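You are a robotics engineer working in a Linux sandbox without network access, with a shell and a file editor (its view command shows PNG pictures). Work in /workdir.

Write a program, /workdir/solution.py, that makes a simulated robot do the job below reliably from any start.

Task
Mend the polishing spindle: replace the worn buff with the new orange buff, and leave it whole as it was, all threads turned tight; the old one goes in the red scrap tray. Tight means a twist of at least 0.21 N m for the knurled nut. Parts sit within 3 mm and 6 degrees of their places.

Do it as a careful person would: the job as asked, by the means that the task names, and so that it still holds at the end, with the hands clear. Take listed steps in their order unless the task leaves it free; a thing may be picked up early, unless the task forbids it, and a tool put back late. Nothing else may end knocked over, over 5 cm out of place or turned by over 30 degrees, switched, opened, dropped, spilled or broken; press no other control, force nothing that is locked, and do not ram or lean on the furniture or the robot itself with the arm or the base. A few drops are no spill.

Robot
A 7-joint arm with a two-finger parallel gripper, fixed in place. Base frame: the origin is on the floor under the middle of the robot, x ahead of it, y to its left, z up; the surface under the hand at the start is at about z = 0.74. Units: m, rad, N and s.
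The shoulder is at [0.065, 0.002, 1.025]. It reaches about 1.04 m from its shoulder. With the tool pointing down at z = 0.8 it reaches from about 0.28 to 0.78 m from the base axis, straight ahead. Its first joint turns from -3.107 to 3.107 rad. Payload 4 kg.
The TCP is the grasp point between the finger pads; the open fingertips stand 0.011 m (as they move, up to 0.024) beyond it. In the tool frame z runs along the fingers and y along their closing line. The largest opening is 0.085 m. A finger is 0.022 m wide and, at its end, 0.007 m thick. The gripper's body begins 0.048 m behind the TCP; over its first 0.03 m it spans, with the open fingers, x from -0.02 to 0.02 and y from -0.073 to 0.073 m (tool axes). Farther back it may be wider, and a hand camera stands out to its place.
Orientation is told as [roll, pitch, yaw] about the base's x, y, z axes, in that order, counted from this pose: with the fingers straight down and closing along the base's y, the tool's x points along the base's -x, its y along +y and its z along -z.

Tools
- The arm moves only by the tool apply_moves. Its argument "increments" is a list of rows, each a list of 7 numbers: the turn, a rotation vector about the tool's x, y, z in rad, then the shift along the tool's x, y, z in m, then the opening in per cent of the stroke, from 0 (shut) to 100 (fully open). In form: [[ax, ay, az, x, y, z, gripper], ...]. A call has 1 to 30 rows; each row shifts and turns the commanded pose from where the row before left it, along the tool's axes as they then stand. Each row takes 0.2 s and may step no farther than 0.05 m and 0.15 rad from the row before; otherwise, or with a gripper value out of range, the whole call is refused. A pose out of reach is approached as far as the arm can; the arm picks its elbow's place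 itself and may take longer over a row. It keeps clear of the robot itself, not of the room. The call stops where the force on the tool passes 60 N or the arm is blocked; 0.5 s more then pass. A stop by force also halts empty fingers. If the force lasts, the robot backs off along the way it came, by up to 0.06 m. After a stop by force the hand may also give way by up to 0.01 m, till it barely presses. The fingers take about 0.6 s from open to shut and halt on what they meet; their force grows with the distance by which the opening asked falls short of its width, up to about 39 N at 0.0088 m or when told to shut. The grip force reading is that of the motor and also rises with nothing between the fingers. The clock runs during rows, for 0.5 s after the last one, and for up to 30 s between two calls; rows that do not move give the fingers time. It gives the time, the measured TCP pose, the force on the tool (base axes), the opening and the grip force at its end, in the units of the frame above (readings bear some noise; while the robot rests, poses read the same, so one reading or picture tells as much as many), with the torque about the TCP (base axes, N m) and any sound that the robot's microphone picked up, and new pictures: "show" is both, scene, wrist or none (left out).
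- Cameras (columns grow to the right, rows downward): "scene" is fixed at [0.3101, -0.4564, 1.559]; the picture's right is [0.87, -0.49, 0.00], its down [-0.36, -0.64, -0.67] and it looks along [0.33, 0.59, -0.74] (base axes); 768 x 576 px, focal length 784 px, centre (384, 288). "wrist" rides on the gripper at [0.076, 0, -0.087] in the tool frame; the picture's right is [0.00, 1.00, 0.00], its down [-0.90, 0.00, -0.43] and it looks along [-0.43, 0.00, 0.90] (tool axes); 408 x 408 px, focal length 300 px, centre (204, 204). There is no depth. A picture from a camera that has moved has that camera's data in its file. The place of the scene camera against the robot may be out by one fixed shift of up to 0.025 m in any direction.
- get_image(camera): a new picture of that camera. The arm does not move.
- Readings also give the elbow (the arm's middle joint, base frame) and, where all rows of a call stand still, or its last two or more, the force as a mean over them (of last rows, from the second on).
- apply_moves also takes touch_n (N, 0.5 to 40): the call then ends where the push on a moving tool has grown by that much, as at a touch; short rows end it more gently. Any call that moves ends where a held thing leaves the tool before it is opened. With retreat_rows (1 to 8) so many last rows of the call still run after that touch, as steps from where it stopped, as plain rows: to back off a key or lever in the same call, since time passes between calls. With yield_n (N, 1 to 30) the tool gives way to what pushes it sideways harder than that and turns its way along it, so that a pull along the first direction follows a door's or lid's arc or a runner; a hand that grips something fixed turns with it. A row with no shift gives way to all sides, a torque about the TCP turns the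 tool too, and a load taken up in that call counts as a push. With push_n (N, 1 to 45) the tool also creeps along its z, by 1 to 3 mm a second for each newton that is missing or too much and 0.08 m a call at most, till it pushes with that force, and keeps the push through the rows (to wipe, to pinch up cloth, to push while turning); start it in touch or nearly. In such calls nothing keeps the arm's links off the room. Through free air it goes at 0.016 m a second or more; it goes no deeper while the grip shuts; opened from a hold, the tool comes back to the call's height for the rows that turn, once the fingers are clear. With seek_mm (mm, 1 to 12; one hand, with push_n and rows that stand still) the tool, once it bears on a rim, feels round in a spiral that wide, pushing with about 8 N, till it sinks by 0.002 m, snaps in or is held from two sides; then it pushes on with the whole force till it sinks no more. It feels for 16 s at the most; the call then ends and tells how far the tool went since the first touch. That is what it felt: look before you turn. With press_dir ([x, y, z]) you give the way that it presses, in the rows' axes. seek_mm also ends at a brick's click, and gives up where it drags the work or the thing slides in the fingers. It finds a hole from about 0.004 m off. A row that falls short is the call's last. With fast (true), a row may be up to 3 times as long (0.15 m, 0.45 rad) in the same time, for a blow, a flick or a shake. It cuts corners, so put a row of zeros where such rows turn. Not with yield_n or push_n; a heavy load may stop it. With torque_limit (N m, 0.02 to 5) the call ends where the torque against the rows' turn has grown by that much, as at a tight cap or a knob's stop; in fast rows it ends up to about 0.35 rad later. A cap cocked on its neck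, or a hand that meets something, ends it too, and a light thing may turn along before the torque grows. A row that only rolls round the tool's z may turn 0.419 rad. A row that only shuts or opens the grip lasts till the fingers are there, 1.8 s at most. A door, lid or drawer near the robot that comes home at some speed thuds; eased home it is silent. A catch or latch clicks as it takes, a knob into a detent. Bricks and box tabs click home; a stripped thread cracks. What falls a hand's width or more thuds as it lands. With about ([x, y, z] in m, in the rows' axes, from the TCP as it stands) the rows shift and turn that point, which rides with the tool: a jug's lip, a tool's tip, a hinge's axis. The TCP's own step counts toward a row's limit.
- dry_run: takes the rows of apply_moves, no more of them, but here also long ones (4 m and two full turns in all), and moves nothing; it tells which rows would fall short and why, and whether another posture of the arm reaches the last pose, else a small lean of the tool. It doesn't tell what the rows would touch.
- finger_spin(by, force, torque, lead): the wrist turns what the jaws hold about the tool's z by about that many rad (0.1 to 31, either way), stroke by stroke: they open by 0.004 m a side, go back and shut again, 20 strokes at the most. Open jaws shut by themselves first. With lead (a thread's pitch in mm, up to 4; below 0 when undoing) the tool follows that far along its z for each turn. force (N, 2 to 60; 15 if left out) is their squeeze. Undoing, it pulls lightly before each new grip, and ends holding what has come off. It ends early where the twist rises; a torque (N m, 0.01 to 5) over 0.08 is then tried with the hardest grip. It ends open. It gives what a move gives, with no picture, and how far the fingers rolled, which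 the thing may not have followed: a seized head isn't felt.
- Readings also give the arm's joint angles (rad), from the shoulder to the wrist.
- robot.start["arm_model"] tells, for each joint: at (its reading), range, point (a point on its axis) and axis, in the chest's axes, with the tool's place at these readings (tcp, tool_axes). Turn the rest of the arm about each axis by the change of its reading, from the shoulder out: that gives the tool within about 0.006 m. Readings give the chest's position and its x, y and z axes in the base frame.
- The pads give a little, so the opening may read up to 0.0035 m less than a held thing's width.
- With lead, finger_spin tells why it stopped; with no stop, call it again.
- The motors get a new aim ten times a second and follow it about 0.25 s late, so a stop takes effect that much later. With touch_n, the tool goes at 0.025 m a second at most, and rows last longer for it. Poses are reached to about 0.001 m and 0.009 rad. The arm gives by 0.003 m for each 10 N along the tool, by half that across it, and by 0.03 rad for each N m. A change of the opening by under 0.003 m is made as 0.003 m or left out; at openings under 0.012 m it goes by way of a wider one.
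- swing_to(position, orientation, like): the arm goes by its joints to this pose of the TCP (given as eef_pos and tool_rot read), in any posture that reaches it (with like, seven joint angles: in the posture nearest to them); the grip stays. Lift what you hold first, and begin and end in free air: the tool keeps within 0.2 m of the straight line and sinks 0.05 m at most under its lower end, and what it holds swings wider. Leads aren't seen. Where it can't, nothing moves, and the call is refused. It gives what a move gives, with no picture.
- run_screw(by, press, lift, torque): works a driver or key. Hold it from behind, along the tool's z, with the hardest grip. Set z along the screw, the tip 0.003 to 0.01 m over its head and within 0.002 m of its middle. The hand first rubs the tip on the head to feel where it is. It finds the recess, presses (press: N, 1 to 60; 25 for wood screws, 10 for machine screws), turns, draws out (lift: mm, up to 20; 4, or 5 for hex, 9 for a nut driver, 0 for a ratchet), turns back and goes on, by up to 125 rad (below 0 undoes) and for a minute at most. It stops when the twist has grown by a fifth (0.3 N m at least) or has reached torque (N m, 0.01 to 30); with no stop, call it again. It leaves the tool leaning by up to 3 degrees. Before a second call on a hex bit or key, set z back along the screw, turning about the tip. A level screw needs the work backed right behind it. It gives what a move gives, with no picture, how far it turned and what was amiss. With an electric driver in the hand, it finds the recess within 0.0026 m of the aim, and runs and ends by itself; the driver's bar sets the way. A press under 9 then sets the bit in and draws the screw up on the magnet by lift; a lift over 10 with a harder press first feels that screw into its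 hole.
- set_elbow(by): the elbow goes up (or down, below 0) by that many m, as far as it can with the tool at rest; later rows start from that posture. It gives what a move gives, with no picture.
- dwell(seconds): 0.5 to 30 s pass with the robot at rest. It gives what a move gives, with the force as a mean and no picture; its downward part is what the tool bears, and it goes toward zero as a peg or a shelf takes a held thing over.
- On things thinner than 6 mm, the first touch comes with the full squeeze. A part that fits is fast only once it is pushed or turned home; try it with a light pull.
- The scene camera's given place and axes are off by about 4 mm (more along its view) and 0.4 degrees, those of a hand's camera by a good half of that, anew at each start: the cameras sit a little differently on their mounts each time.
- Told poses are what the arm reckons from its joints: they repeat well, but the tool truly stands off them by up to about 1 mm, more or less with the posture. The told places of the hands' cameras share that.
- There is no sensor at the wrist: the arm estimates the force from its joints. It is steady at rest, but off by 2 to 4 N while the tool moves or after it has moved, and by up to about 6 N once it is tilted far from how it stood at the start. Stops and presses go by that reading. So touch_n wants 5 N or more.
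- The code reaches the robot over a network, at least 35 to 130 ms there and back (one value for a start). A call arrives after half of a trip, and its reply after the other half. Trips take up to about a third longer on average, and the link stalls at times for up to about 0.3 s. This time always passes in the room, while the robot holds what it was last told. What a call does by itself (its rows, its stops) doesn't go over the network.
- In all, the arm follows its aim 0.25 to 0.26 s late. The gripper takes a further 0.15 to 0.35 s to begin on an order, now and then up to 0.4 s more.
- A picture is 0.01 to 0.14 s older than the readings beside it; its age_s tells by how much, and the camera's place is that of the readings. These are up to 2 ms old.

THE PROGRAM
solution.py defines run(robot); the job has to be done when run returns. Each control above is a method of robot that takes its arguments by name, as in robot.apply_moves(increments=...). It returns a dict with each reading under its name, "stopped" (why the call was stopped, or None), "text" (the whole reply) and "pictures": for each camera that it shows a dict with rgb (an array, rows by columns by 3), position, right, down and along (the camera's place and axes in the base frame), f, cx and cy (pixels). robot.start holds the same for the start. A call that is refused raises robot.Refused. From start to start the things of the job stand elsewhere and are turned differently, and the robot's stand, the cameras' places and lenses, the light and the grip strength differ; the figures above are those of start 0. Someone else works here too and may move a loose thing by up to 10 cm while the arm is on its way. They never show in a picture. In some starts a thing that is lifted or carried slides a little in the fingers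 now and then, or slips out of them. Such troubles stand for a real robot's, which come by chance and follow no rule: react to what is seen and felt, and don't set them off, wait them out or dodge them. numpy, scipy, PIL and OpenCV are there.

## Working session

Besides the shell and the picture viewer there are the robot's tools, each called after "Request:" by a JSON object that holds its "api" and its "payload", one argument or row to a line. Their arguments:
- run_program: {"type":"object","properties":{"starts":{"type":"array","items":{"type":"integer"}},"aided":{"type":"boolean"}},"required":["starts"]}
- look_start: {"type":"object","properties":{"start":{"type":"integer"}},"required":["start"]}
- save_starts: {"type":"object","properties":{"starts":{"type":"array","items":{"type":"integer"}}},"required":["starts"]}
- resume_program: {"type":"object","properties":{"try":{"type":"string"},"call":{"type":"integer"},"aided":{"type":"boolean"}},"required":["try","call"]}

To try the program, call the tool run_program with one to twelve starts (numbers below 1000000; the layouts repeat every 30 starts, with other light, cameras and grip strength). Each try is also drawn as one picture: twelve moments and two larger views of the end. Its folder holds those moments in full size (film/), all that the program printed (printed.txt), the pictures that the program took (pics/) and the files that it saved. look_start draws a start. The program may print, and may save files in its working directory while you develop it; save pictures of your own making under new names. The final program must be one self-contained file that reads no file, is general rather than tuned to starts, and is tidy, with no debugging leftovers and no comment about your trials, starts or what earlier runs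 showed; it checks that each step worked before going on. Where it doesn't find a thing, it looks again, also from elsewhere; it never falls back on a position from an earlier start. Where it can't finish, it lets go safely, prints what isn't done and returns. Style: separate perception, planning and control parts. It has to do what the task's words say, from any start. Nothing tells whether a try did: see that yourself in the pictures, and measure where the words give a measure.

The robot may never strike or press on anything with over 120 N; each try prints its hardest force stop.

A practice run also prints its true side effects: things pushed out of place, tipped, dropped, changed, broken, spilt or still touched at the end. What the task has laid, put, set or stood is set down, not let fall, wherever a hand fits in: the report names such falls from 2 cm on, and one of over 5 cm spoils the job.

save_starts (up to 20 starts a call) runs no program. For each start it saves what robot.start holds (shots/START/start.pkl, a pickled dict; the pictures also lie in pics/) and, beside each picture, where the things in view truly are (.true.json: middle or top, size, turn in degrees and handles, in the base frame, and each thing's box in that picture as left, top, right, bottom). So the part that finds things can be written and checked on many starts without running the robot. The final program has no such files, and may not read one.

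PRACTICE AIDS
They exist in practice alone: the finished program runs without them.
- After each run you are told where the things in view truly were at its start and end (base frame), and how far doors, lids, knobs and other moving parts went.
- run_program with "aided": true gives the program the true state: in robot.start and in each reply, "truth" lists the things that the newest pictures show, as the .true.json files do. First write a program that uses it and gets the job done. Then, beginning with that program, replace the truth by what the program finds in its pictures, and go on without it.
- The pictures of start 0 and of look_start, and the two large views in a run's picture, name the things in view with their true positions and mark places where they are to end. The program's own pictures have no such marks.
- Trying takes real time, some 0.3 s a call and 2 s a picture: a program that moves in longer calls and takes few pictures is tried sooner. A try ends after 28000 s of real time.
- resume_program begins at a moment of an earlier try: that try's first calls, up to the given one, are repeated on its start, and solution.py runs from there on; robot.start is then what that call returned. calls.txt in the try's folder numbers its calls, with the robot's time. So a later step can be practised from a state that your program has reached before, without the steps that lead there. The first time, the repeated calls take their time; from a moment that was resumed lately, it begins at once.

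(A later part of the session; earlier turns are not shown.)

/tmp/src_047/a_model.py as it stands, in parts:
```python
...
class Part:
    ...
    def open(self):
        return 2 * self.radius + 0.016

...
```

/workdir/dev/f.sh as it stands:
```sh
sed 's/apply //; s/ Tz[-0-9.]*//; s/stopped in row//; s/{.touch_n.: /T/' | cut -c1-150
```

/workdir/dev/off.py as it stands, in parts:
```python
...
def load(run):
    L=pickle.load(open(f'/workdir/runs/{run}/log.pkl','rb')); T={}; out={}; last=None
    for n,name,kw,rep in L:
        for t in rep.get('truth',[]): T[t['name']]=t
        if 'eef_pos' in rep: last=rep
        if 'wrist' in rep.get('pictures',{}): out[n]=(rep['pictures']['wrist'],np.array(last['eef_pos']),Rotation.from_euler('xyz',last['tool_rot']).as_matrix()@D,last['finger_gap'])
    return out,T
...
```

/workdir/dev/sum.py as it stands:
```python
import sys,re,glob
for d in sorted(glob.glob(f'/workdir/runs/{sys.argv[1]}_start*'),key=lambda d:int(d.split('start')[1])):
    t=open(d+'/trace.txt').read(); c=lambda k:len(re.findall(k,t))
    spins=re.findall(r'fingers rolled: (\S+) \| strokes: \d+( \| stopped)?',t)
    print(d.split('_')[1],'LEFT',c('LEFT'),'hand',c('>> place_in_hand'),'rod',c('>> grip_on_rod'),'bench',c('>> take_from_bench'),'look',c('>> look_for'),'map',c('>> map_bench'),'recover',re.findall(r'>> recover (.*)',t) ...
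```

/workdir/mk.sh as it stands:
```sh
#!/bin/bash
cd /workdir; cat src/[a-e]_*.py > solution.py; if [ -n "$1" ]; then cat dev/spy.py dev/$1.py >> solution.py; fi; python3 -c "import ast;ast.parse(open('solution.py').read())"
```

Request:
{"api": "run_program", "payload": {
  "starts": [63,64,65,66,67,68,69,70,71,72,73,74]
}}

```text
start 63: the program ran to its end; ended at 897 s after 505 calls; force stops 0; side effects: none; picture: runs/058_start63/film.png
truly, at the start (base frame, m): new orange buff middle [0.544, -0.197, 0.748], turned -91.0 degrees; yellow buff middle [0.645, -0.04, 0.83], turned -90.0 degrees; white buff middle [0.645, -0.04, 0.86], turned -90.0 degrees; steel flange middle [0.645, -0.04, 0.874], turned -90.0 degrees; knurled nut middle [0.645, -0.04, 0.887], turned -90.0 degrees; red tip cap middle [0.645, -0.04, 0.905], turned -90.0 degrees; worn buff middle [0.645, -0.04, 0.8], turned -90.0 degrees; red scrap tray top [0.705, 0.18, 0.744], turned -90.0 degrees
truly, at the end (base frame, m): new orange buff middle [0.645, -0.04, 0.8], turned -87.0 degrees; yellow buff middle [0.645, -0.04, 0.83], turned -88.0 degrees; white buff middle [0.645, -0.04, 0.86], turned -88.0 degrees; steel flange middle [0.645, -0.04, 0.874], turned -89.0 degrees; knurled nut middle [0.645, -0.04, 0.887], turned 151.0 degrees; red tip cap middle [0.645, -0.04, 0.905], turned -89.0 degrees; worn buff middle [0.704, 0.18, 0.752], turned -71.0 degrees; red scrap tray top [0.705, 0.18, 0.744], turned -90.0 degrees; scrap tray middle [0.705, 0.18, 0.754], turned -90.0 degrees

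start 64: the program ran to its end; ended at 978 s after 514 calls; force stops 0; side effects: none; picture: runs/058_start64/film.png
truly, at the start (base frame, m): new orange buff middle [0.611, -0.174, 0.748], turned -23.0 degrees; yellow buff middle [0.595, 0.01, 0.83], turned -90.0 degrees; white buff middle [0.595, 0.01, 0.86], turned -90.0 degrees; steel flange middle [0.595, 0.01, 0.874], turned -90.0 degrees; knurled nut middle [0.595, 0.01, 0.887], turned -90.0 degrees; red tip cap middle [0.595, 0.01, 0.905], turned -90.0 degrees; worn buff middle [0.595, 0.01, 0.8], turned -90.0 degrees; red scrap tray top [0.655, 0.23, 0.744], turned -90.0 degrees
truly, at the end (base frame, m): new orange buff middle [0.595, 0.01, 0.8], turned -6.0 degrees; yellow buff middle [0.595, 0.01, 0.83], turned -91.0 degrees; black spacer middle [0.595, 0.01, 0.845], turned -88.0 degrees; white buff middle [0.595, 0.01, 0.86], turned -85.0 degrees; steel flange middle [0.595, 0.01, 0.874], turned -90.0 degrees; knurled nut middle [0.595, 0.01, 0.887], turned 139.0 degrees; red tip cap middle [0.595, 0.01, 0.905], turned -88.0 degrees; worn buff middle [0.651, 0.23, 0.752], turned -72.0 degrees; red scrap tray top [0.655, 0.23, 0.744], turned -90.0 degrees; scrap tray middle [0.655, 0.23, 0.754], turned -90.0 degrees

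start 65: the program ran to its end; ended at 924 s after 502 calls; force stops 0; side effects: none; picture: runs/058_start65/film.png
truly, at the start (base frame, m): new orange buff middle [0.626, -0.225, 0.748], turned -161.0 degrees; yellow buff middle [0.595, -0.04, 0.83], turned -90.0 degrees; white buff middle [0.595, -0.04, 0.86], turned -90.0 degrees; steel flange middle [0.595, -0.04, 0.874], turned -90.0 degrees; knurled nut middle [0.595, -0.04, 0.887], turned -90.0 degrees; red tip cap middle [0.595, -0.04, 0.905], turned -90.0 degrees; worn buff middle [0.595, -0.04, 0.8], turned -90.0 degrees; red scrap tray top [0.655, 0.18, 0.744], turned -90.0 degrees
truly, at the end (base frame, m): new orange buff middle [0.595, -0.04, 0.8], turned -147.0 degrees; yellow buff middle [0.595, -0.04, 0.83], turned -88.0 degrees; black spacer middle [0.595, -0.04, 0.845], turned -90.0 degrees; white buff middle [0.595, -0.041, 0.86], turned -89.0 degrees; steel flange middle [0.595, -0.04, 0.874], turned -91.0 degrees; knurled nut middle [0.595, -0.04, 0.887], turned 144.0 degrees; red tip cap middle [0.595, -0.04, 0.905], turned -90.0 degrees; worn buff middle [0.654, 0.176, 0.752], turned -68.0 degrees; red scrap tray top [0.655, 0.18, 0.744], turned -90.0 degrees; scrap tray middle [0.655, 0.18, 0.754], turned -90.0 degrees; orange bung middle [0.775, 0.585, 0.756], turned -90.0 degrees

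start 66: the program ran to its end; ended at 954 s after 505 calls; force stops 0; side effects: none; picture: runs/058_start66/film.png
truly, at the start (base frame, m): new orange buff middle [0.66, -0.179, 0.748], turned -109.0 degrees; yellow buff middle [0.645, 0.01, 0.83], turned -90.0 degrees; white buff middle [0.645, 0.01, 0.86], turned -90.0 degrees; steel flange middle [0.645, 0.01, 0.874], turned -90.0 degrees; knurled nut middle [0.645, 0.01, 0.887], turned -90.0 degrees; red tip cap middle [0.645, 0.01, 0.905], turned -90.0 degrees; worn buff middle [0.645, 0.01, 0.8], turned -90.0 degrees; red scrap tray top [0.705, 0.23, 0.744], turned -90.0 degrees
truly, at the end (base frame, m): new orange buff middle [0.645, 0.01, 0.8], turned -97.0 degrees; yellow buff middle [0.645, 0.01, 0.83], turned -86.0 degrees; black spacer middle [0.645, 0.01, 0.845], turned -89.0 degrees; white buff middle [0.645, 0.01, 0.86], turned -90.0 degrees; steel flange middle [0.645, 0.01, 0.874], turned -89.0 degrees; knurled nut middle [0.645, 0.01, 0.887], turned 144.0 degrees; red tip cap middle [0.645, 0.01, 0.905], turned -89.0 degrees; worn buff middle [0.701, 0.233, 0.752], turned -66.0 degrees; red scrap tray top [0.705, 0.23, 0.744], turned -90.0 degrees; scrap tray middle [0.705, 0.23, 0.754], turned -90.0 degrees; orange bung middle [0.825, 0.635, 0.756], turned -90.0 degrees

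start 67: the program ran to its end; ended at 1056 s after 594 calls; force stops 0; side effects: none; picture: runs/058_start67/film.png
truly, at the start (base frame, m): new orange buff middle [0.579, -0.125, 0.748], turned -155.0 degrees; yellow buff middle [0.595, 0.01, 0.83], turned -90.0 degrees; white buff middle [0.595, 0.01, 0.86], turned -90.0 degrees; steel flange middle [0.595, 0.01, 0.874], turned -90.0 degrees; knurled nut middle [0.595, 0.01, 0.887], turned -90.0 degrees; red tip cap middle [0.595, 0.01, 0.905], turned -90.0 degrees; worn buff middle [0.595, 0.01, 0.8], turned -90.0 degrees; red scrap tray top [0.655, 0.23, 0.744], turned -90.0 degrees
truly, at the end (base frame, m): new orange buff middle [0.595, 0.01, 0.8], turned -142.0 degrees; yellow buff middle [0.595, 0.01, 0.83], turned -84.0 degrees; black spacer middle [0.595, 0.01, 0.845], turned -89.0 degrees; white buff middle [0.595, 0.01, 0.86], turned -90.0 degrees; steel flange middle [0.595, 0.01, 0.874], turned -75.0 degrees; knurled nut middle [0.595, 0.01, 0.887], turned 148.0 degrees; red tip cap middle [0.595, 0.01, 0.905], turned -88.0 degrees; worn buff middle [0.654, 0.232, 0.752], turned -66.0 degrees; red scrap tray top [0.655, 0.23, 0.744], turned -90.0 degrees; scrap tray middle [0.655, 0.23, 0.754], turned -90.0 degrees

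start 68: the program ran to its end; ended at 1065 s after 626 calls; force stops 0; side effects: none; picture: runs/058_start68/film.png
truly, at the start (base frame, m): new orange buff middle [0.508, -0.356, 0.748], turned -4.0 degrees; yellow buff middle [0.545, -0.09, 0.83], turned -90.0 degrees; white buff middle [0.545, -0.09, 0.86], turned -90.0 degrees; steel flange middle [0.545, -0.09, 0.874], turned -90.0 degrees; knurled nut middle [0.545, -0.09, 0.887], turned -90.0 degrees; red tip cap middle [0.545, -0.09, 0.905], turned -90.0 degrees; worn buff middle [0.545, -0.09, 0.8], turned -90.0 degrees; red scrap tray top [0.605, 0.13, 0.744], turned -90.0 degrees
truly, at the end (base frame, m): new orange buff middle [0.545, -0.09, 0.8], turned 22.0 degrees; yellow buff middle [0.545, -0.09, 0.83], turned -93.0 degrees; black spacer middle [0.545, -0.09, 0.845], turned -92.0 degrees; white buff middle [0.545, -0.09, 0.86], turned -92.0 degrees; steel flange middle [0.545, -0.09, 0.874], turned -95.0 degrees; knurled nut middle [0.545, -0.09, 0.887], turned 137.0 degrees; red tip cap middle [0.545, -0.09, 0.905], turned -91.0 degrees; worn buff middle [0.604, 0.131, 0.752], turned -70.0 degrees; red scrap tray top [0.605, 0.13, 0.744], turned -90.0 degrees; scrap tray middle [0.605, 0.13, 0.754], turned -90.0 degrees

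start 69: the program ran to its end; ended at 981 s after 527 calls; force stops 0; side effects: none; picture: runs/058_start69/film.png
truly, at the start (base frame, m): new orange buff middle [0.618, -0.134, 0.748], turned 77.0 degrees; yellow buff middle [0.595, 0.01, 0.83], turned -90.0 degrees; white buff middle [0.595, 0.01, 0.86], turned -90.0 degrees; steel flange middle [0.595, 0.01, 0.874], turned -90.0 degrees; knurled nut middle [0.595, 0.01, 0.887], turned -90.0 degrees; red tip cap middle [0.595, 0.01, 0.905], turned -90.0 degrees; worn buff middle [0.595, 0.01, 0.8], turned -90.0 degrees; red scrap tray top [0.655, 0.23, 0.744], turned -90.0 degrees
truly, at the end (base frame, m): new orange buff middle [0.595, 0.01, 0.8], turned 75.0 degrees; yellow buff middle [0.595, 0.01, 0.83], turned -86.0 degrees; black spacer middle [0.595, 0.01, 0.845], turned -89.0 degrees; white buff middle [0.595, 0.01, 0.86], turned -88.0 degrees; steel flange middle [0.595, 0.01, 0.874], turned -89.0 degrees; knurled nut middle [0.595, 0.01, 0.887], turned 147.0 degrees; red tip cap middle [0.595, 0.01, 0.905], turned -89.0 degrees; worn buff middle [0.654, 0.232, 0.752], turned -69.0 degrees; red scrap tray top [0.655, 0.23, 0.744], turned -90.0 degrees; scrap tray middle [0.655, 0.23, 0.754], turned -90.0 degrees; orange bung middle [0.775, 0.635, 0.756], turned -90.0 degrees

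start 70: the program ran to its end; ended at 1004 s after 560 calls; force stops 0; side effects: none; picture: runs/058_start70/film.png
truly, at the start (base frame, m): new orange buff middle [0.727, -0.165, 0.748], turned 132.0 degrees; yellow buff middle [0.595, -0.04, 0.83], turned -90.0 degrees; white buff middle [0.595, -0.04, 0.86], turned -90.0 degrees; steel flange middle [0.595, -0.04, 0.874], turned -90.0 degrees; knurled nut middle [0.595, -0.04, 0.887], turned -90.0 degrees; red tip cap middle [0.595, -0.04, 0.905], turned -90.0 degrees; worn buff middle [0.595, -0.04, 0.8], turned -90.0 degrees; red scrap tray top [0.655, 0.18, 0.744], turned -90.0 degrees
truly, at the end (base frame, m): new orange buff middle [0.595, -0.04, 0.8], turned 147.0 degrees; yellow buff middle [0.595, -0.04, 0.83], turned -90.0 degrees; white buff middle [0.595, -0.04, 0.86], turned -89.0 degrees; steel flange middle [0.595, -0.04, 0.874], turned -90.0 degrees; knurled nut middle [0.595, -0.04, 0.887], turned 137.0 degrees; red tip cap middle [0.595, -0.04, 0.905], turned -89.0 degrees; worn buff middle [0.651, 0.179, 0.752], turned -68.0 degrees; red scrap tray top [0.655, 0.18, 0.744], turned -90.0 degrees; scrap tray middle [0.655, 0.18, 0.754], turned -90.0 degrees

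start 71: the program ran to its end; ended at 994 s after 529 calls; force stops 0; side effects: none; picture: runs/058_start71/film.png
truly, at the start (base frame, m): new orange buff middle [0.709, -0.217, 0.748], turned 103.0 degrees; yellow buff middle [0.645, -0.09, 0.83], turned -90.0 degrees; white buff middle [0.645, -0.09, 0.86], turned -90.0 degrees; steel flange middle [0.645, -0.09, 0.874], turned -90.0 degrees; knurled nut middle [0.645, -0.09, 0.887], turned -90.0 degrees; red tip cap middle [0.645, -0.09, 0.905], turned -90.0 degrees; worn buff middle [0.645, -0.09, 0.8], turned -90.0 degrees; red scrap tray top [0.705, 0.13, 0.744], turned -90.0 degrees; scrap tray middle [0.705, 0.13, 0.754], turned -90.0 degrees
truly, at the end (base frame, m): new orange buff middle [0.645, -0.09, 0.8], turned 109.0 degrees; yellow buff middle [0.645, -0.09, 0.83], turned -91.0 degrees; black spacer middle [0.645, -0.09, 0.845], turned -91.0 degrees; white buff middle [0.645, -0.09, 0.86], turned -91.0 degrees; steel flange middle [0.645, -0.09, 0.874], turned -90.0 degrees; knurled nut middle [0.645, -0.09, 0.887], turned -129.0 degrees; red tip cap middle [0.645, -0.09, 0.905], turned -90.0 degrees; worn buff middle [0.697, 0.132, 0.752], turned -73.0 degrees; red scrap tray top [0.703, 0.13, 0.744], turned -90.0 degrees; scrap tray middle [0.703, 0.13, 0.754], turned -90.0 degrees

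start 72: the program ran to its end; ended at 921 s after 499 calls; force stops 0; side effects: none; picture: runs/058_start72/film.png
truly, at the start (base frame, m): new orange buff middle [0.814, -0.141, 0.748], turned 36.0 degrees; black spacer middle [0.695, -0.04, 0.815], turned -90.0 degrees; yellow buff middle [0.695, -0.04, 0.83], turned -90.0 degrees; black spacer middle [0.695, -0.04, 0.845], turned -90.0 degrees; white buff middle [0.695, -0.04, 0.86], turned -90.0 degrees; steel flange middle [0.695, -0.04, 0.874], turned -90.0 degrees; knurled nut middle [0.695, -0.04, 0.887], turned -90.0 degrees; red tip cap middle [0.695, -0.04, 0.905], turned -90.0 degrees; worn buff middle [0.695, -0.04, 0.8], turned -90.0 degrees; red scrap tray top [0.755, 0.18, 0.744], turned -90.0 degrees
truly, at the end (base frame, m): new orange buff middle [0.695, -0.04, 0.8], turned 81.0 degrees; yellow buff middle [0.695, -0.04, 0.83], turned -87.0 degrees; black spacer middle [0.695, -0.04, 0.845], turned -90.0 degrees; white buff middle [0.695, -0.04, 0.86], turned -87.0 degrees; steel flange middle [0.695, -0.041, 0.874], turned -90.0 degrees; knurled nut middle [0.695, -0.04, 0.887], turned 133.0 degrees; red tip cap middle [0.695, -0.04, 0.905], turned -88.0 degrees; worn buff middle [0.753, 0.18, 0.752], turned -71.0 degrees; red scrap tray top [0.755, 0.18, 0.744], turned -90.0 degrees; scrap tray middle [0.755, 0.18, 0.754], turned -90.0 degrees

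start 73: the program ran to its end; ended at 995 s after 541 calls; force stops 0; side effects: none; picture: runs/058_start73/film.png
truly, at the start (base frame, m): new orange buff middle [0.664, -0.228, 0.748], turned 122.0 degrees; yellow buff middle [0.695, 0.01, 0.83], turned -90.0 degrees; white buff middle [0.695, 0.01, 0.86], turned -90.0 degrees; steel flange middle [0.695, 0.01, 0.874], turned -90.0 degrees; knurled nut middle [0.695, 0.01, 0.887], turned -90.0 degrees; red tip cap middle [0.695, 0.01, 0.905], turned -90.0 degrees; worn buff middle [0.695, 0.01, 0.8], turned -90.0 degrees; red scrap tray top [0.755, 0.23, 0.744], turned -90.0 degrees
truly, at the end (base frame, m): new orange buff middle [0.695, 0.01, 0.8], turned 136.0 degrees; yellow buff middle [0.695, 0.01, 0.83], turned -89.0 degrees; white buff middle [0.695, 0.01, 0.86], turned -89.0 degrees; steel flange middle [0.695, 0.01, 0.874], turned -86.0 degrees; knurled nut middle [0.695, 0.01, 0.887], turned 139.0 degrees; red tip cap middle [0.695, 0.01, 0.905], turned -89.0 degrees; worn buff middle [0.753, 0.228, 0.752], turned -63.0 degrees; red scrap tray top [0.755, 0.23, 0.744], turned -90.0 degrees; scrap tray middle [0.755, 0.23, 0.754], turned -90.0 degrees

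start 74: the program ran to its end; ended at 1069 s after 594 calls; force stops 0; side effects: none; picture: runs/058_start74/film.png
truly, at the start (base frame, m): new orange buff middle [0.74, -0.1, 0.748], turned -12.0 degrees; yellow buff middle [0.645, 0.06, 0.83], turned -90.0 degrees; white buff middle [0.645, 0.06, 0.86], turned -90.0 degrees; steel flange middle [0.645, 0.06, 0.874], turned -90.0 degrees; knurled nut middle [0.645, 0.06, 0.887], turned -90.0 degrees; red tip cap middle [0.645, 0.06, 0.905], turned -90.0 degrees; worn buff middle [0.645, 0.06, 0.8], turned -90.0 degrees; red scrap tray top [0.705, 0.28, 0.744], turned -90.0 degrees
truly, at the end (base frame, m): new orange buff middle [0.645, 0.06, 0.8], turned 0.0 degrees; yellow buff middle [0.645, 0.06, 0.83], turned -84.0 degrees; white buff middle [0.645, 0.06, 0.86], turned -89.0 degrees; steel flange middle [0.645, 0.06, 0.874], turned -95.0 degrees; knurled nut middle [0.645, 0.06, 0.887], turned 136.0 degrees; red tip cap middle [0.645, 0.06, 0.905], turned -90.0 degrees; worn buff middle [0.705, 0.279, 0.752], turned -74.0 degrees; red scrap tray top [0.705, 0.28, 0.744], turned -90.0 degrees; scrap tray middle [0.705, 0.28, 0.754], turned -90.0 degrees
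```

```bash
cd /workdir; python3 dev/sum.py 058; python3 - <<'E'
import pickle,glob,numpy as np
for d in sorted(glob.glob('runs/058_start*')):
    log=pickle.load(open(d+'/log.pkl','rb'))
    F=[(np.linalg.norm(l[3]['contact_force']),l[0]) for l in log if 'contact_force' in l[3]]
    print(d[-2:], 'maxF %.0f @%d'%max(F), end='; ')
E
echo; sed -n '/>> scrap/,/>> put_on/p' runs/058_start71/trace.txt | sh dev/f.sh | head -24
```

```text
start63 LEFT 3 hand 11 rod 8 bench 8 look 0 map 0 recover [] tray 2 ['pop', 'snap'] spin 15.9 15.5 7.3! 0.5! 
start64 LEFT 5 hand 11 rod 8 bench 8 look 0 map 0 recover [] tray 2 ['pop', 'snap'] spin 16.1 15.7 7.9 0.4! 0.0! 
start65 LEFT 1 hand 11 rod 8 bench 8 look 0 map 0 recover [] tray 2 ['pop', 'snap'] spin 16.1 12.4 10.2! 1.0! 
start66 LEFT 5 hand 11 rod 8 bench 8 look 0 map 0 recover [] tray 2 ['pop', 'snap'] spin 15.7 15.7 7.7! 0.0! 
start67 LEFT 5 hand 11 rod 10 bench 10 look 0 map 0 recover ['steel flange', 'yellow buff'] tray 2 ['pop', 'thud', 'snap'] spin 16.1 15.7 7.3! 0.0! 
start68 LEFT 2 hand 16 rod 9 bench 9 look 0 map 0 recover ['steel flange'] tray 2 ['pop', 'thud', 'snap'] spin 16.2 12.6 10.9 0.0! 0.0! 
start69 LEFT 4 hand 12 rod 9 bench 8 look 0 map 0 recover ['new buff'] tray 2 ['pop', 'snap'] spin 16.1 15.7 7.3! 3.0! 
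start70 LEFT 7 hand 12 rod 9 bench 8 look 0 map 0 recover ['yellow buff'] tray 2 ['pop', 'snap'] spin 16.1 15.7 7.3! 0.0! 
start71 LEFT 7 hand 11 rod 8 bench 8 look 0 map 0 recover ['knurled nut'] tray 2 ['pop', 'snap'] spin 15.7 15.7 7.3! 0.4! 
start72 LEFT 2 hand 11 rod 8 bench 8 look 0 map 0 recover [] tray 2 ['pop', 'snap'] spin 15.7 15.7 7.6! 0.0! 
start73 LEFT 2 hand 12 rod 8 bench 8 look 0 map 0 recover [] tray 2 ['pop', 'snap'] spin 15.7 15.5 7.8! 2.6! 
start74 LEFT 4 hand 11 rod 10 bench 9 look 0 map 0 recover ['steel flange', 'upper spacer'] tray 2 ['pop', 'thud', 'snap'] spin 15.7 12.6 11.4 0.4! 0.0! 
63 maxF 19 @497; 64 maxF 25 @505; 65 maxF 16 @494; 66 maxF 19 @497; 67 maxF 21 @586; 68 maxF 23 @618; 69 maxF 18 @519; 70 maxF 23 @551; 71 maxF 16 @521; 72 maxF 16 @491; 73 maxF 17 @533; 74 maxF 21 @586; 
>> scrap
#267 t481 n10  p[0.697, 0.1348, 0.9633] F[1.1, -1.6, 1.4] g48.5/1.7 
#268 t483 n7  p[0.6973, 0.1341, 0.8121] F[-0.5, -0.2, 0.6] g48.5/1.7 
>> set_down worn buff [0.699 0.131] 0.7 0.744
#270 t484 n1  p[0.6972, 0.1344, 0.7988] F[0.4, -0.9, 1.0] g48.5/1.5 
#271 t486 n8 T6} p[0.6968, 0.1355, 0.7672] F[-0.5, -0.5, 1.3] g48.5/1.7 
>> let_go worn buff
#272 t488 n1  p[0.6967, 0.1355, 0.7673] F[-0.2, -0.5, 1.3] g68.4/0.1 
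#273 t490 n10  p[0.6955, 0.1366, 0.9644] F[1.7, -0.2, -0.4] g68.4/0.1 
>> see_to_scrap
>> sight_tray
>> tray_views
<< tray_views <generator object Job.tray_views at 0x7f80f6f36040>
#274 t492 n7  p[0.6079, 0.2759, 1.0037] F[-0.1, 0.1, -1.3] g68.4/0.0 
>> put_on new buff
```

```bash
cd /workdir; ./mk.sh; md5sum solution.py; grep -nE 'open\(|pickle|truth|DEV|print\(' solution.py
```

```text
a81eae856adf04a2f7bbe004ff5c54d2  solution.py
51:    def open(self):
1192:        print(f'Stopped: {trouble}. Not done:', '; '.join(name for name, _ in steps))
```

Request:
{"api": "run_program", "payload": {
  "starts": [75,76,77,78,79,80,81,82,83,84,85,86]
}}

```text
start 75: the program ran to its end; ended at 919 s after 513 calls; force stops 0; side effects: none; picture: runs/059_start75/film.png
truly, at the start (base frame, m): new orange buff middle [0.809, -0.203, 0.748], turned -109.0 degrees; yellow buff middle [0.695, -0.04, 0.83], turned -90.0 degrees; white buff middle [0.695, -0.04, 0.86], turned -90.0 degrees; steel flange middle [0.695, -0.04, 0.874], turned -90.0 degrees; knurled nut middle [0.695, -0.04, 0.887], turned -90.0 degrees; red tip cap middle [0.695, -0.04, 0.905], turned -90.0 degrees; worn buff middle [0.695, -0.04, 0.8], turned -90.0 degrees; red scrap tray top [0.755, 0.18, 0.744], turned -90.0 degrees
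truly, at the end (base frame, m): new orange buff middle [0.695, -0.04, 0.8], turned -81.0 degrees; yellow buff middle [0.695, -0.04, 0.83], turned -86.0 degrees; black spacer middle [0.695, -0.04, 0.845], turned -90.0 degrees; white buff middle [0.695, -0.04, 0.86], turned -87.0 degrees; steel flange middle [0.695, -0.04, 0.874], turned -90.0 degrees; knurled nut middle [0.695, -0.04, 0.887], turned 144.0 degrees; red tip cap middle [0.695, -0.04, 0.905], turned -89.0 degrees; worn buff middle [0.752, 0.18, 0.752], turned -73.0 degrees; red scrap tray top [0.755, 0.18, 0.744], turned -90.0 degrees; scrap tray middle [0.755, 0.18, 0.754], turned -90.0 degrees

start 76: the program ran to its end; ended at 986 s after 559 calls; force stops 0; side effects: none; picture: runs/059_start76/film.png
truly, at the start (base frame, m): new orange buff middle [0.693, -0.057, 0.748], turned -17.0 degrees; yellow buff middle [0.545, 0.11, 0.83], turned -90.0 degrees; white buff middle [0.545, 0.11, 0.86], turned -90.0 degrees; steel flange middle [0.545, 0.11, 0.874], turned -90.0 degrees; knurled nut middle [0.545, 0.11, 0.887], turned -90.0 degrees; red tip cap middle [0.545, 0.11, 0.905], turned -90.0 degrees; worn buff middle [0.545, 0.11, 0.8], turned -90.0 degrees; red scrap tray top [0.605, 0.33, 0.744], turned -90.0 degrees; scrap tray middle [0.605, 0.33, 0.754], turned -90.0 degrees
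truly, at the end (base frame, m): new orange buff middle [0.545, 0.11, 0.8], turned -2.0 degrees; yellow buff middle [0.545, 0.11, 0.83], turned -106.0 degrees; white buff middle [0.545, 0.11, 0.86], turned -90.0 degrees; steel flange middle [0.545, 0.11, 0.874], turned -90.0 degrees; knurled nut middle [0.545, 0.11, 0.887], turned 91.0 degrees; red tip cap middle [0.545, 0.11, 0.905], turned -89.0 degrees; worn buff middle [0.607, 0.331, 0.752], turned -73.0 degrees; red scrap tray top [0.605, 0.33, 0.744], turned -90.0 degrees; scrap tray middle [0.605, 0.33, 0.754], turned -90.0 degrees

start 77: the program ran to its end; ended at 896 s after 507 calls; force stops 0; side effects: none; picture: runs/059_start77/film.png
truly, at the start (base frame, m): new orange buff middle [0.522, -0.04, 0.748], turned 77.0 degrees; yellow buff middle [0.645, 0.06, 0.83], turned -90.0 degrees; white buff middle [0.645, 0.06, 0.86], turned -90.0 degrees; steel flange middle [0.645, 0.06, 0.874], turned -90.0 degrees; knurled nut middle [0.645, 0.06, 0.887], turned -90.0 degrees; red tip cap middle [0.645, 0.06, 0.905], turned -90.0 degrees; worn buff middle [0.645, 0.06, 0.8], turned -90.0 degrees; red scrap tray top [0.705, 0.28, 0.744], turned -90.0 degrees
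truly, at the end (base frame, m): new orange buff middle [0.645, 0.06, 0.8], turned 109.0 degrees; yellow buff middle [0.645, 0.06, 0.83], turned -85.0 degrees; white buff middle [0.645, 0.06, 0.86], turned -90.0 degrees; steel flange middle [0.645, 0.06, 0.874], turned -90.0 degrees; knurled nut middle [0.645, 0.06, 0.887], turned 143.0 degrees; red tip cap middle [0.645, 0.06, 0.905], turned -88.0 degrees; worn buff middle [0.706, 0.28, 0.752], turned -75.0 degrees; red scrap tray top [0.705, 0.28, 0.744], turned -90.0 degrees; scrap tray middle [0.705, 0.28, 0.754], turned -90.0 degrees

start 78: the program ran to its end; ended at 934 s after 503 calls; force stops 0; side effects: none; picture: runs/059_start78/film.png
truly, at the start (base frame, m): new orange buff middle [0.668, -0.219, 0.748], turned -139.0 degrees; yellow buff middle [0.545, -0.04, 0.83], turned -90.0 degrees; white buff middle [0.545, -0.04, 0.86], turned -90.0 degrees; steel flange middle [0.545, -0.04, 0.874], turned -90.0 degrees; knurled nut middle [0.545, -0.04, 0.887], turned -90.0 degrees; red tip cap middle [0.545, -0.04, 0.905], turned -90.0 degrees; worn buff middle [0.545, -0.04, 0.8], turned -90.0 degrees; red scrap tray top [0.605, 0.18, 0.744], turned -90.0 degrees
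truly, at the end (base frame, m): new orange buff middle [0.545, -0.04, 0.8], turned -124.0 degrees; yellow buff middle [0.545, -0.04, 0.83], turned -88.0 degrees; black spacer middle [0.545, -0.04, 0.845], turned -90.0 degrees; white buff middle [0.545, -0.04, 0.86], turned -89.0 degrees; steel flange middle [0.545, -0.04, 0.874], turned -88.0 degrees; knurled nut middle [0.545, -0.04, 0.887], turned 139.0 degrees; red tip cap middle [0.545, -0.04, 0.905], turned -89.0 degrees; worn buff middle [0.604, 0.181, 0.752], turned -67.0 degrees; red scrap tray top [0.605, 0.18, 0.744], turned -90.0 degrees; scrap tray middle [0.605, 0.18, 0.754], turned -90.0 degrees

start 79: the program ran to its end; ended at 1070 s after 608 calls; force stops 0; side effects: none; picture: runs/059_start79/film.png
truly, at the start (base frame, m): new orange buff middle [0.442, -0.07, 0.748], turned -79.0 degrees; yellow buff middle [0.595, 0.01, 0.83], turned -90.0 degrees; white buff middle [0.595, 0.01, 0.86], turned -90.0 degrees; steel flange middle [0.595, 0.01, 0.874], turned -90.0 degrees; knurled nut middle [0.595, 0.01, 0.887], turned -90.0 degrees; red tip cap middle [0.595, 0.01, 0.905], turned -90.0 degrees; worn buff middle [0.595, 0.01, 0.8], turned -90.0 degrees; red scrap tray top [0.655, 0.23, 0.744], turned -90.0 degrees
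truly, at the end (base frame, m): new orange buff middle [0.595, 0.01, 0.8], turned -69.0 degrees; yellow buff middle [0.595, 0.01, 0.83], turned -85.0 degrees; black spacer middle [0.595, 0.01, 0.845], turned -90.0 degrees; white buff middle [0.595, 0.01, 0.86], turned -88.0 degrees; steel flange middle [0.595, 0.01, 0.874], turned -90.0 degrees; knurled nut middle [0.595, 0.01, 0.887], turned 140.0 degrees; red tip cap middle [0.595, 0.01, 0.905], turned -170.0 degrees; worn buff middle [0.655, 0.232, 0.752], turned -68.0 degrees; red scrap tray top [0.655, 0.23, 0.744], turned -90.0 degrees; scrap tray middle [0.655, 0.23, 0.754], turned -90.0 degrees

start 80: the program ran to its end; ended at 939 s after 500 calls; force stops 0; side effects: none; picture: runs/059_start80/film.png
truly, at the start (base frame, m): new orange buff middle [0.614, -0.085, 0.748], turned -40.0 degrees; yellow buff middle [0.545, 0.06, 0.83], turned -90.0 degrees; white buff middle [0.545, 0.06, 0.86], turned -90.0 degrees; steel flange middle [0.545, 0.06, 0.874], turned -90.0 degrees; knurled nut middle [0.545, 0.06, 0.887], turned -90.0 degrees; red tip cap middle [0.545, 0.06, 0.905], turned -90.0 degrees; worn buff middle [0.545, 0.06, 0.8], turned -90.0 degrees; red scrap tray top [0.605, 0.28, 0.744], turned -90.0 degrees
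truly, at the end (base frame, m): new orange buff middle [0.545, 0.06, 0.8], turned -29.0 degrees; yellow buff middle [0.545, 0.06, 0.83], turned -89.0 degrees; white buff middle [0.545, 0.06, 0.86], turned -89.0 degrees; steel flange middle [0.545, 0.06, 0.874], turned -90.0 degrees; knurled nut middle [0.545, 0.06, 0.887], turned 139.0 degrees; red tip cap middle [0.545, 0.06, 0.905], turned -89.0 degrees; worn buff middle [0.603, 0.277, 0.752], turned -71.0 degrees; red scrap tray top [0.605, 0.28, 0.744], turned -90.0 degrees; scrap tray middle [0.605, 0.28, 0.754], turned -90.0 degrees

start 81: the program ran to its end; ended at 1011 s after 590 calls; force stops 0; side effects: none; picture: runs/059_start81/film.png
truly, at the start (base frame, m): new orange buff middle [0.616, -0.179, 0.748], turned -46.0 degrees; yellow buff middle [0.545, -0.04, 0.83], turned -90.0 degrees; white buff middle [0.545, -0.04, 0.86], turned -90.0 degrees; steel flange middle [0.545, -0.04, 0.874], turned -90.0 degrees; knurled nut middle [0.545, -0.04, 0.887], turned -90.0 degrees; red tip cap middle [0.545, -0.04, 0.905], turned -90.0 degrees; worn buff middle [0.545, -0.04, 0.8], turned -90.0 degrees; red scrap tray top [0.605, 0.18, 0.744], turned -90.0 degrees
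truly, at the end (base frame, m): new orange buff middle [0.545, -0.04, 0.8], turned -8.0 degrees; yellow buff middle [0.545, -0.04, 0.83], turned -89.0 degrees; black spacer middle [0.545, -0.04, 0.845], turned -89.0 degrees; white buff middle [0.545, -0.04, 0.86], turned -63.0 degrees; steel flange middle [0.545, -0.04, 0.874], turned -88.0 degrees; knurled nut middle [0.545, -0.04, 0.887], turned 139.0 degrees; red tip cap middle [0.545, -0.04, 0.905], turned -89.0 degrees; worn buff middle [0.608, 0.176, 0.752], turned -68.0 degrees; red scrap tray top [0.605, 0.18, 0.744], turned -90.0 degrees; scrap tray middle [0.605, 0.18, 0.754], turned -90.0 degrees

start 82: the program ran to its end; ended at 968 s after 556 calls; force stops 0; side effects: none; picture: runs/059_start82/film.png
truly, at the start (base frame, m): new orange buff middle [0.607, -0.166, 0.748], turned -160.0 degrees; yellow buff middle [0.645, 0.01, 0.83], turned -90.0 degrees; white buff middle [0.645, 0.01, 0.86], turned -90.0 degrees; steel flange middle [0.645, 0.01, 0.874], turned -90.0 degrees; knurled nut middle [0.645, 0.01, 0.887], turned -90.0 degrees; red tip cap middle [0.645, 0.01, 0.905], turned -90.0 degrees; worn buff middle [0.645, 0.01, 0.8], turned -90.0 degrees; red scrap tray top [0.705, 0.23, 0.744], turned -90.0 degrees
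truly, at the end (base frame, m): new orange buff middle [0.645, 0.01, 0.8], turned -168.0 degrees; yellow buff middle [0.645, 0.01, 0.83], turned -77.0 degrees; black spacer middle [0.645, 0.01, 0.845], turned -88.0 degrees; white buff middle [0.645, 0.01, 0.86], turned -90.0 degrees; steel flange middle [0.645, 0.01, 0.874], turned -88.0 degrees; knurled nut middle [0.645, 0.01, 0.887], turned 142.0 degrees; red tip cap middle [0.645, 0.01, 0.905], turned -85.0 degrees; worn buff middle [0.704, 0.233, 0.752], turned -72.0 degrees; red scrap tray top [0.705, 0.23, 0.744], turned -90.0 degrees; scrap tray middle [0.705, 0.23, 0.754], turned -90.0 degrees

start 83: the program ran to its end; ended at 1134 s after 636 calls; force stops 0; side effects: none; picture: runs/059_start83/film.png
truly, at the start (base frame, m): new orange buff middle [0.726, -0.173, 0.748], turned 148.0 degrees; yellow buff middle [0.645, -0.04, 0.83], turned -90.0 degrees; white buff middle [0.645, -0.04, 0.86], turned -90.0 degrees; steel flange middle [0.645, -0.04, 0.874], turned -90.0 degrees; knurled nut middle [0.645, -0.04, 0.887], turned -90.0 degrees; red tip cap middle [0.645, -0.04, 0.905], turned -90.0 degrees; worn buff middle [0.645, -0.04, 0.8], turned -90.0 degrees; red scrap tray top [0.705, 0.18, 0.744], turned -90.0 degrees
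truly, at the end (base frame, m): new orange buff middle [0.645, -0.04, 0.8], turned 163.0 degrees; yellow buff middle [0.645, -0.04, 0.83], turned -87.0 degrees; black spacer middle [0.645, -0.04, 0.845], turned -90.0 degrees; white buff middle [0.645, -0.04, 0.86], turned -88.0 degrees; steel flange middle [0.645, -0.04, 0.874], turned -88.0 degrees; knurled nut middle [0.645, -0.04, 0.887], turned 13.0 degrees; red tip cap middle [0.645, -0.04, 0.905], turned -88.0 degrees; worn buff middle [0.709, 0.177, 0.752], turned -71.0 degrees; red scrap tray top [0.709, 0.18, 0.744], turned -91.0 degrees; scrap tray middle [0.709, 0.18, 0.754], turned -91.0 degrees

start 84: the program ran to its end; ended at 912 s after 496 calls; force stops 0; side effects: none; picture: runs/059_start84/film.png
truly, at the start (base frame, m): new orange buff middle [0.421, -0.174, 0.748], turned -121.0 degrees; yellow buff middle [0.545, 0.01, 0.83], turned -90.0 degrees; white buff middle [0.545, 0.01, 0.86], turned -90.0 degrees; steel flange middle [0.545, 0.01, 0.874], turned -90.0 degrees; knurled nut middle [0.545, 0.01, 0.887], turned -90.0 degrees; red tip cap middle [0.545, 0.01, 0.905], turned -90.0 degrees; worn buff middle [0.545, 0.01, 0.8], turned -90.0 degrees; red scrap tray top [0.605, 0.23, 0.744], turned -90.0 degrees; scrap tray middle [0.605, 0.23, 0.754], turned -90.0 degrees
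truly, at the end (base frame, m): new orange buff middle [0.545, 0.01, 0.8], turned -98.0 degrees; yellow buff middle [0.545, 0.01, 0.83], turned -88.0 degrees; white buff middle [0.545, 0.01, 0.86], turned -87.0 degrees; steel flange middle [0.545, 0.01, 0.874], turned -90.0 degrees; knurled nut middle [0.545, 0.01, 0.887], turned 142.0 degrees; red tip cap middle [0.545, 0.01, 0.905], turned -88.0 degrees; worn buff middle [0.606, 0.23, 0.752], turned -67.0 degrees; red scrap tray top [0.605, 0.23, 0.744], turned -90.0 degrees; scrap tray middle [0.605, 0.23, 0.754], turned -90.0 degrees; orange bung middle [0.725, 0.635, 0.756], turned -90.0 degrees

start 85: the program ran to its end; ended at 961 s after 531 calls; force stops 0; side effects: none; picture: runs/059_start85/film.png
truly, at the start (base frame, m): new orange buff middle [0.671, -0.165, 0.748], turned -72.0 degrees; yellow buff middle [0.645, 0.01, 0.83], turned -90.0 degrees; white buff middle [0.645, 0.01, 0.86], turned -90.0 degrees; steel flange middle [0.645, 0.01, 0.874], turned -90.0 degrees; knurled nut middle [0.645, 0.01, 0.887], turned -90.0 degrees; red tip cap middle [0.645, 0.01, 0.905], turned -90.0 degrees; worn buff middle [0.645, 0.01, 0.8], turned -90.0 degrees; red scrap tray top [0.705, 0.23, 0.744], turned -90.0 degrees
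truly, at the end (base frame, m): new orange buff middle [0.645, 0.01, 0.8], turned -59.0 degrees; yellow buff middle [0.645, 0.01, 0.83], turned -83.0 degrees; black spacer middle [0.645, 0.01, 0.845], turned -93.0 degrees; white buff middle [0.645, 0.01, 0.86], turned -85.0 degrees; steel flange middle [0.645, 0.01, 0.874], turned -90.0 degrees; knurled nut middle [0.645, 0.01, 0.887], turned 140.0 degrees; red tip cap middle [0.645, 0.01, 0.905], turned -88.0 degrees; worn buff middle [0.704, 0.234, 0.752], turned -70.0 degrees; red scrap tray top [0.705, 0.23, 0.744], turned -90.0 degrees; scrap tray middle [0.705, 0.23, 0.754], turned -90.0 degrees

start 86: the program ran to its end; ended at 949 s after 516 calls; force stops 0; side effects: none; picture: runs/059_start86/film.png
truly, at the start (base frame, m): new orange buff middle [0.518, -0.103, 0.748], turned 173.0 degrees; yellow buff middle [0.495, 0.11, 0.83], turned -90.0 degrees; black spacer middle [0.495, 0.11, 0.845], turned -90.0 degrees; white buff middle [0.495, 0.11, 0.86], turned -90.0 degrees; steel flange middle [0.495, 0.11, 0.874], turned -90.0 degrees; knurled nut middle [0.495, 0.11, 0.887], turned -90.0 degrees; red tip cap middle [0.495, 0.11, 0.905], turned -90.0 degrees; worn buff middle [0.495, 0.11, 0.8], turned -90.0 degrees; red scrap tray top [0.555, 0.33, 0.744], turned -90.0 degrees
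truly, at the end (base frame, m): new orange buff middle [0.495, 0.11, 0.8], turned 172.0 degrees; yellow buff middle [0.495, 0.11, 0.83], turned -95.0 degrees; black spacer middle [0.495, 0.11, 0.845], turned -91.0 degrees; white buff middle [0.495, 0.11, 0.86], turned -92.0 degrees; steel flange middle [0.495, 0.11, 0.874], turned -91.0 degrees; knurled nut middle [0.495, 0.11, 0.887], turned 139.0 degrees; red tip cap middle [0.495, 0.11, 0.905], turned -91.0 degrees; worn buff middle [0.552, 0.328, 0.752], turned -71.0 degrees; red scrap tray top [0.555, 0.33, 0.744], turned -90.0 degrees; scrap tray middle [0.555, 0.33, 0.754], turned -90.0 degrees
```

```bash
cd /workdir && md5sum solution.py && wc -l solution.py && python3 -c "import ast;ast.parse(open('solution.py').read());print('ok')" && grep -nE "open\(|pickle|truth|imwrite|\.save\(|start [0-9]" solution.py; ls -d runs/059_*; for d in runs/059_*; do echo $d $(wc -c < $d/printed.txt); done
```

```text
a81eae856adf04a2f7bbe004ff5c54d2  solution.py
1193 solution.py
ok
51:    def open(self):
runs/059_start75
runs/059_start76
runs/059_start77
runs/059_start78
runs/059_start79
runs/059_start80
runs/059_start81
runs/059_start82
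runs/059_start83
runs/059_start84
runs/059_start85
runs/059_start86
runs/059_start75 0
runs/059_start76 0
runs/059_start77 0
runs/059_start78 0
runs/059_start79 0
runs/059_start80 0
runs/059_start81 0
runs/059_start82 0
runs/059_start83 0
runs/059_start84 0
runs/059_start85 0
runs/059_start86 0
```

View /workdir/runs/059_start86/film.png

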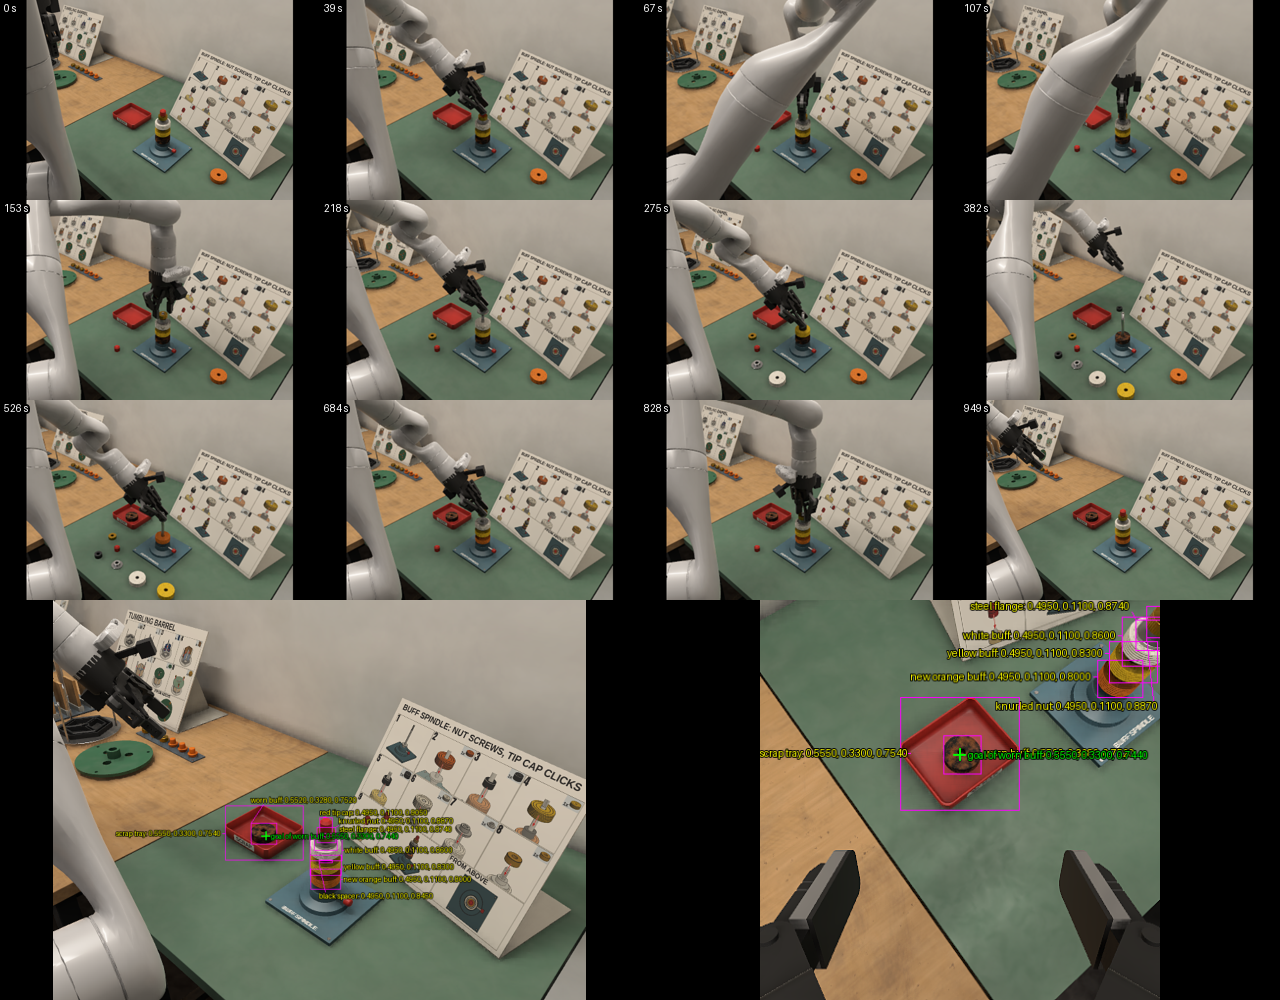

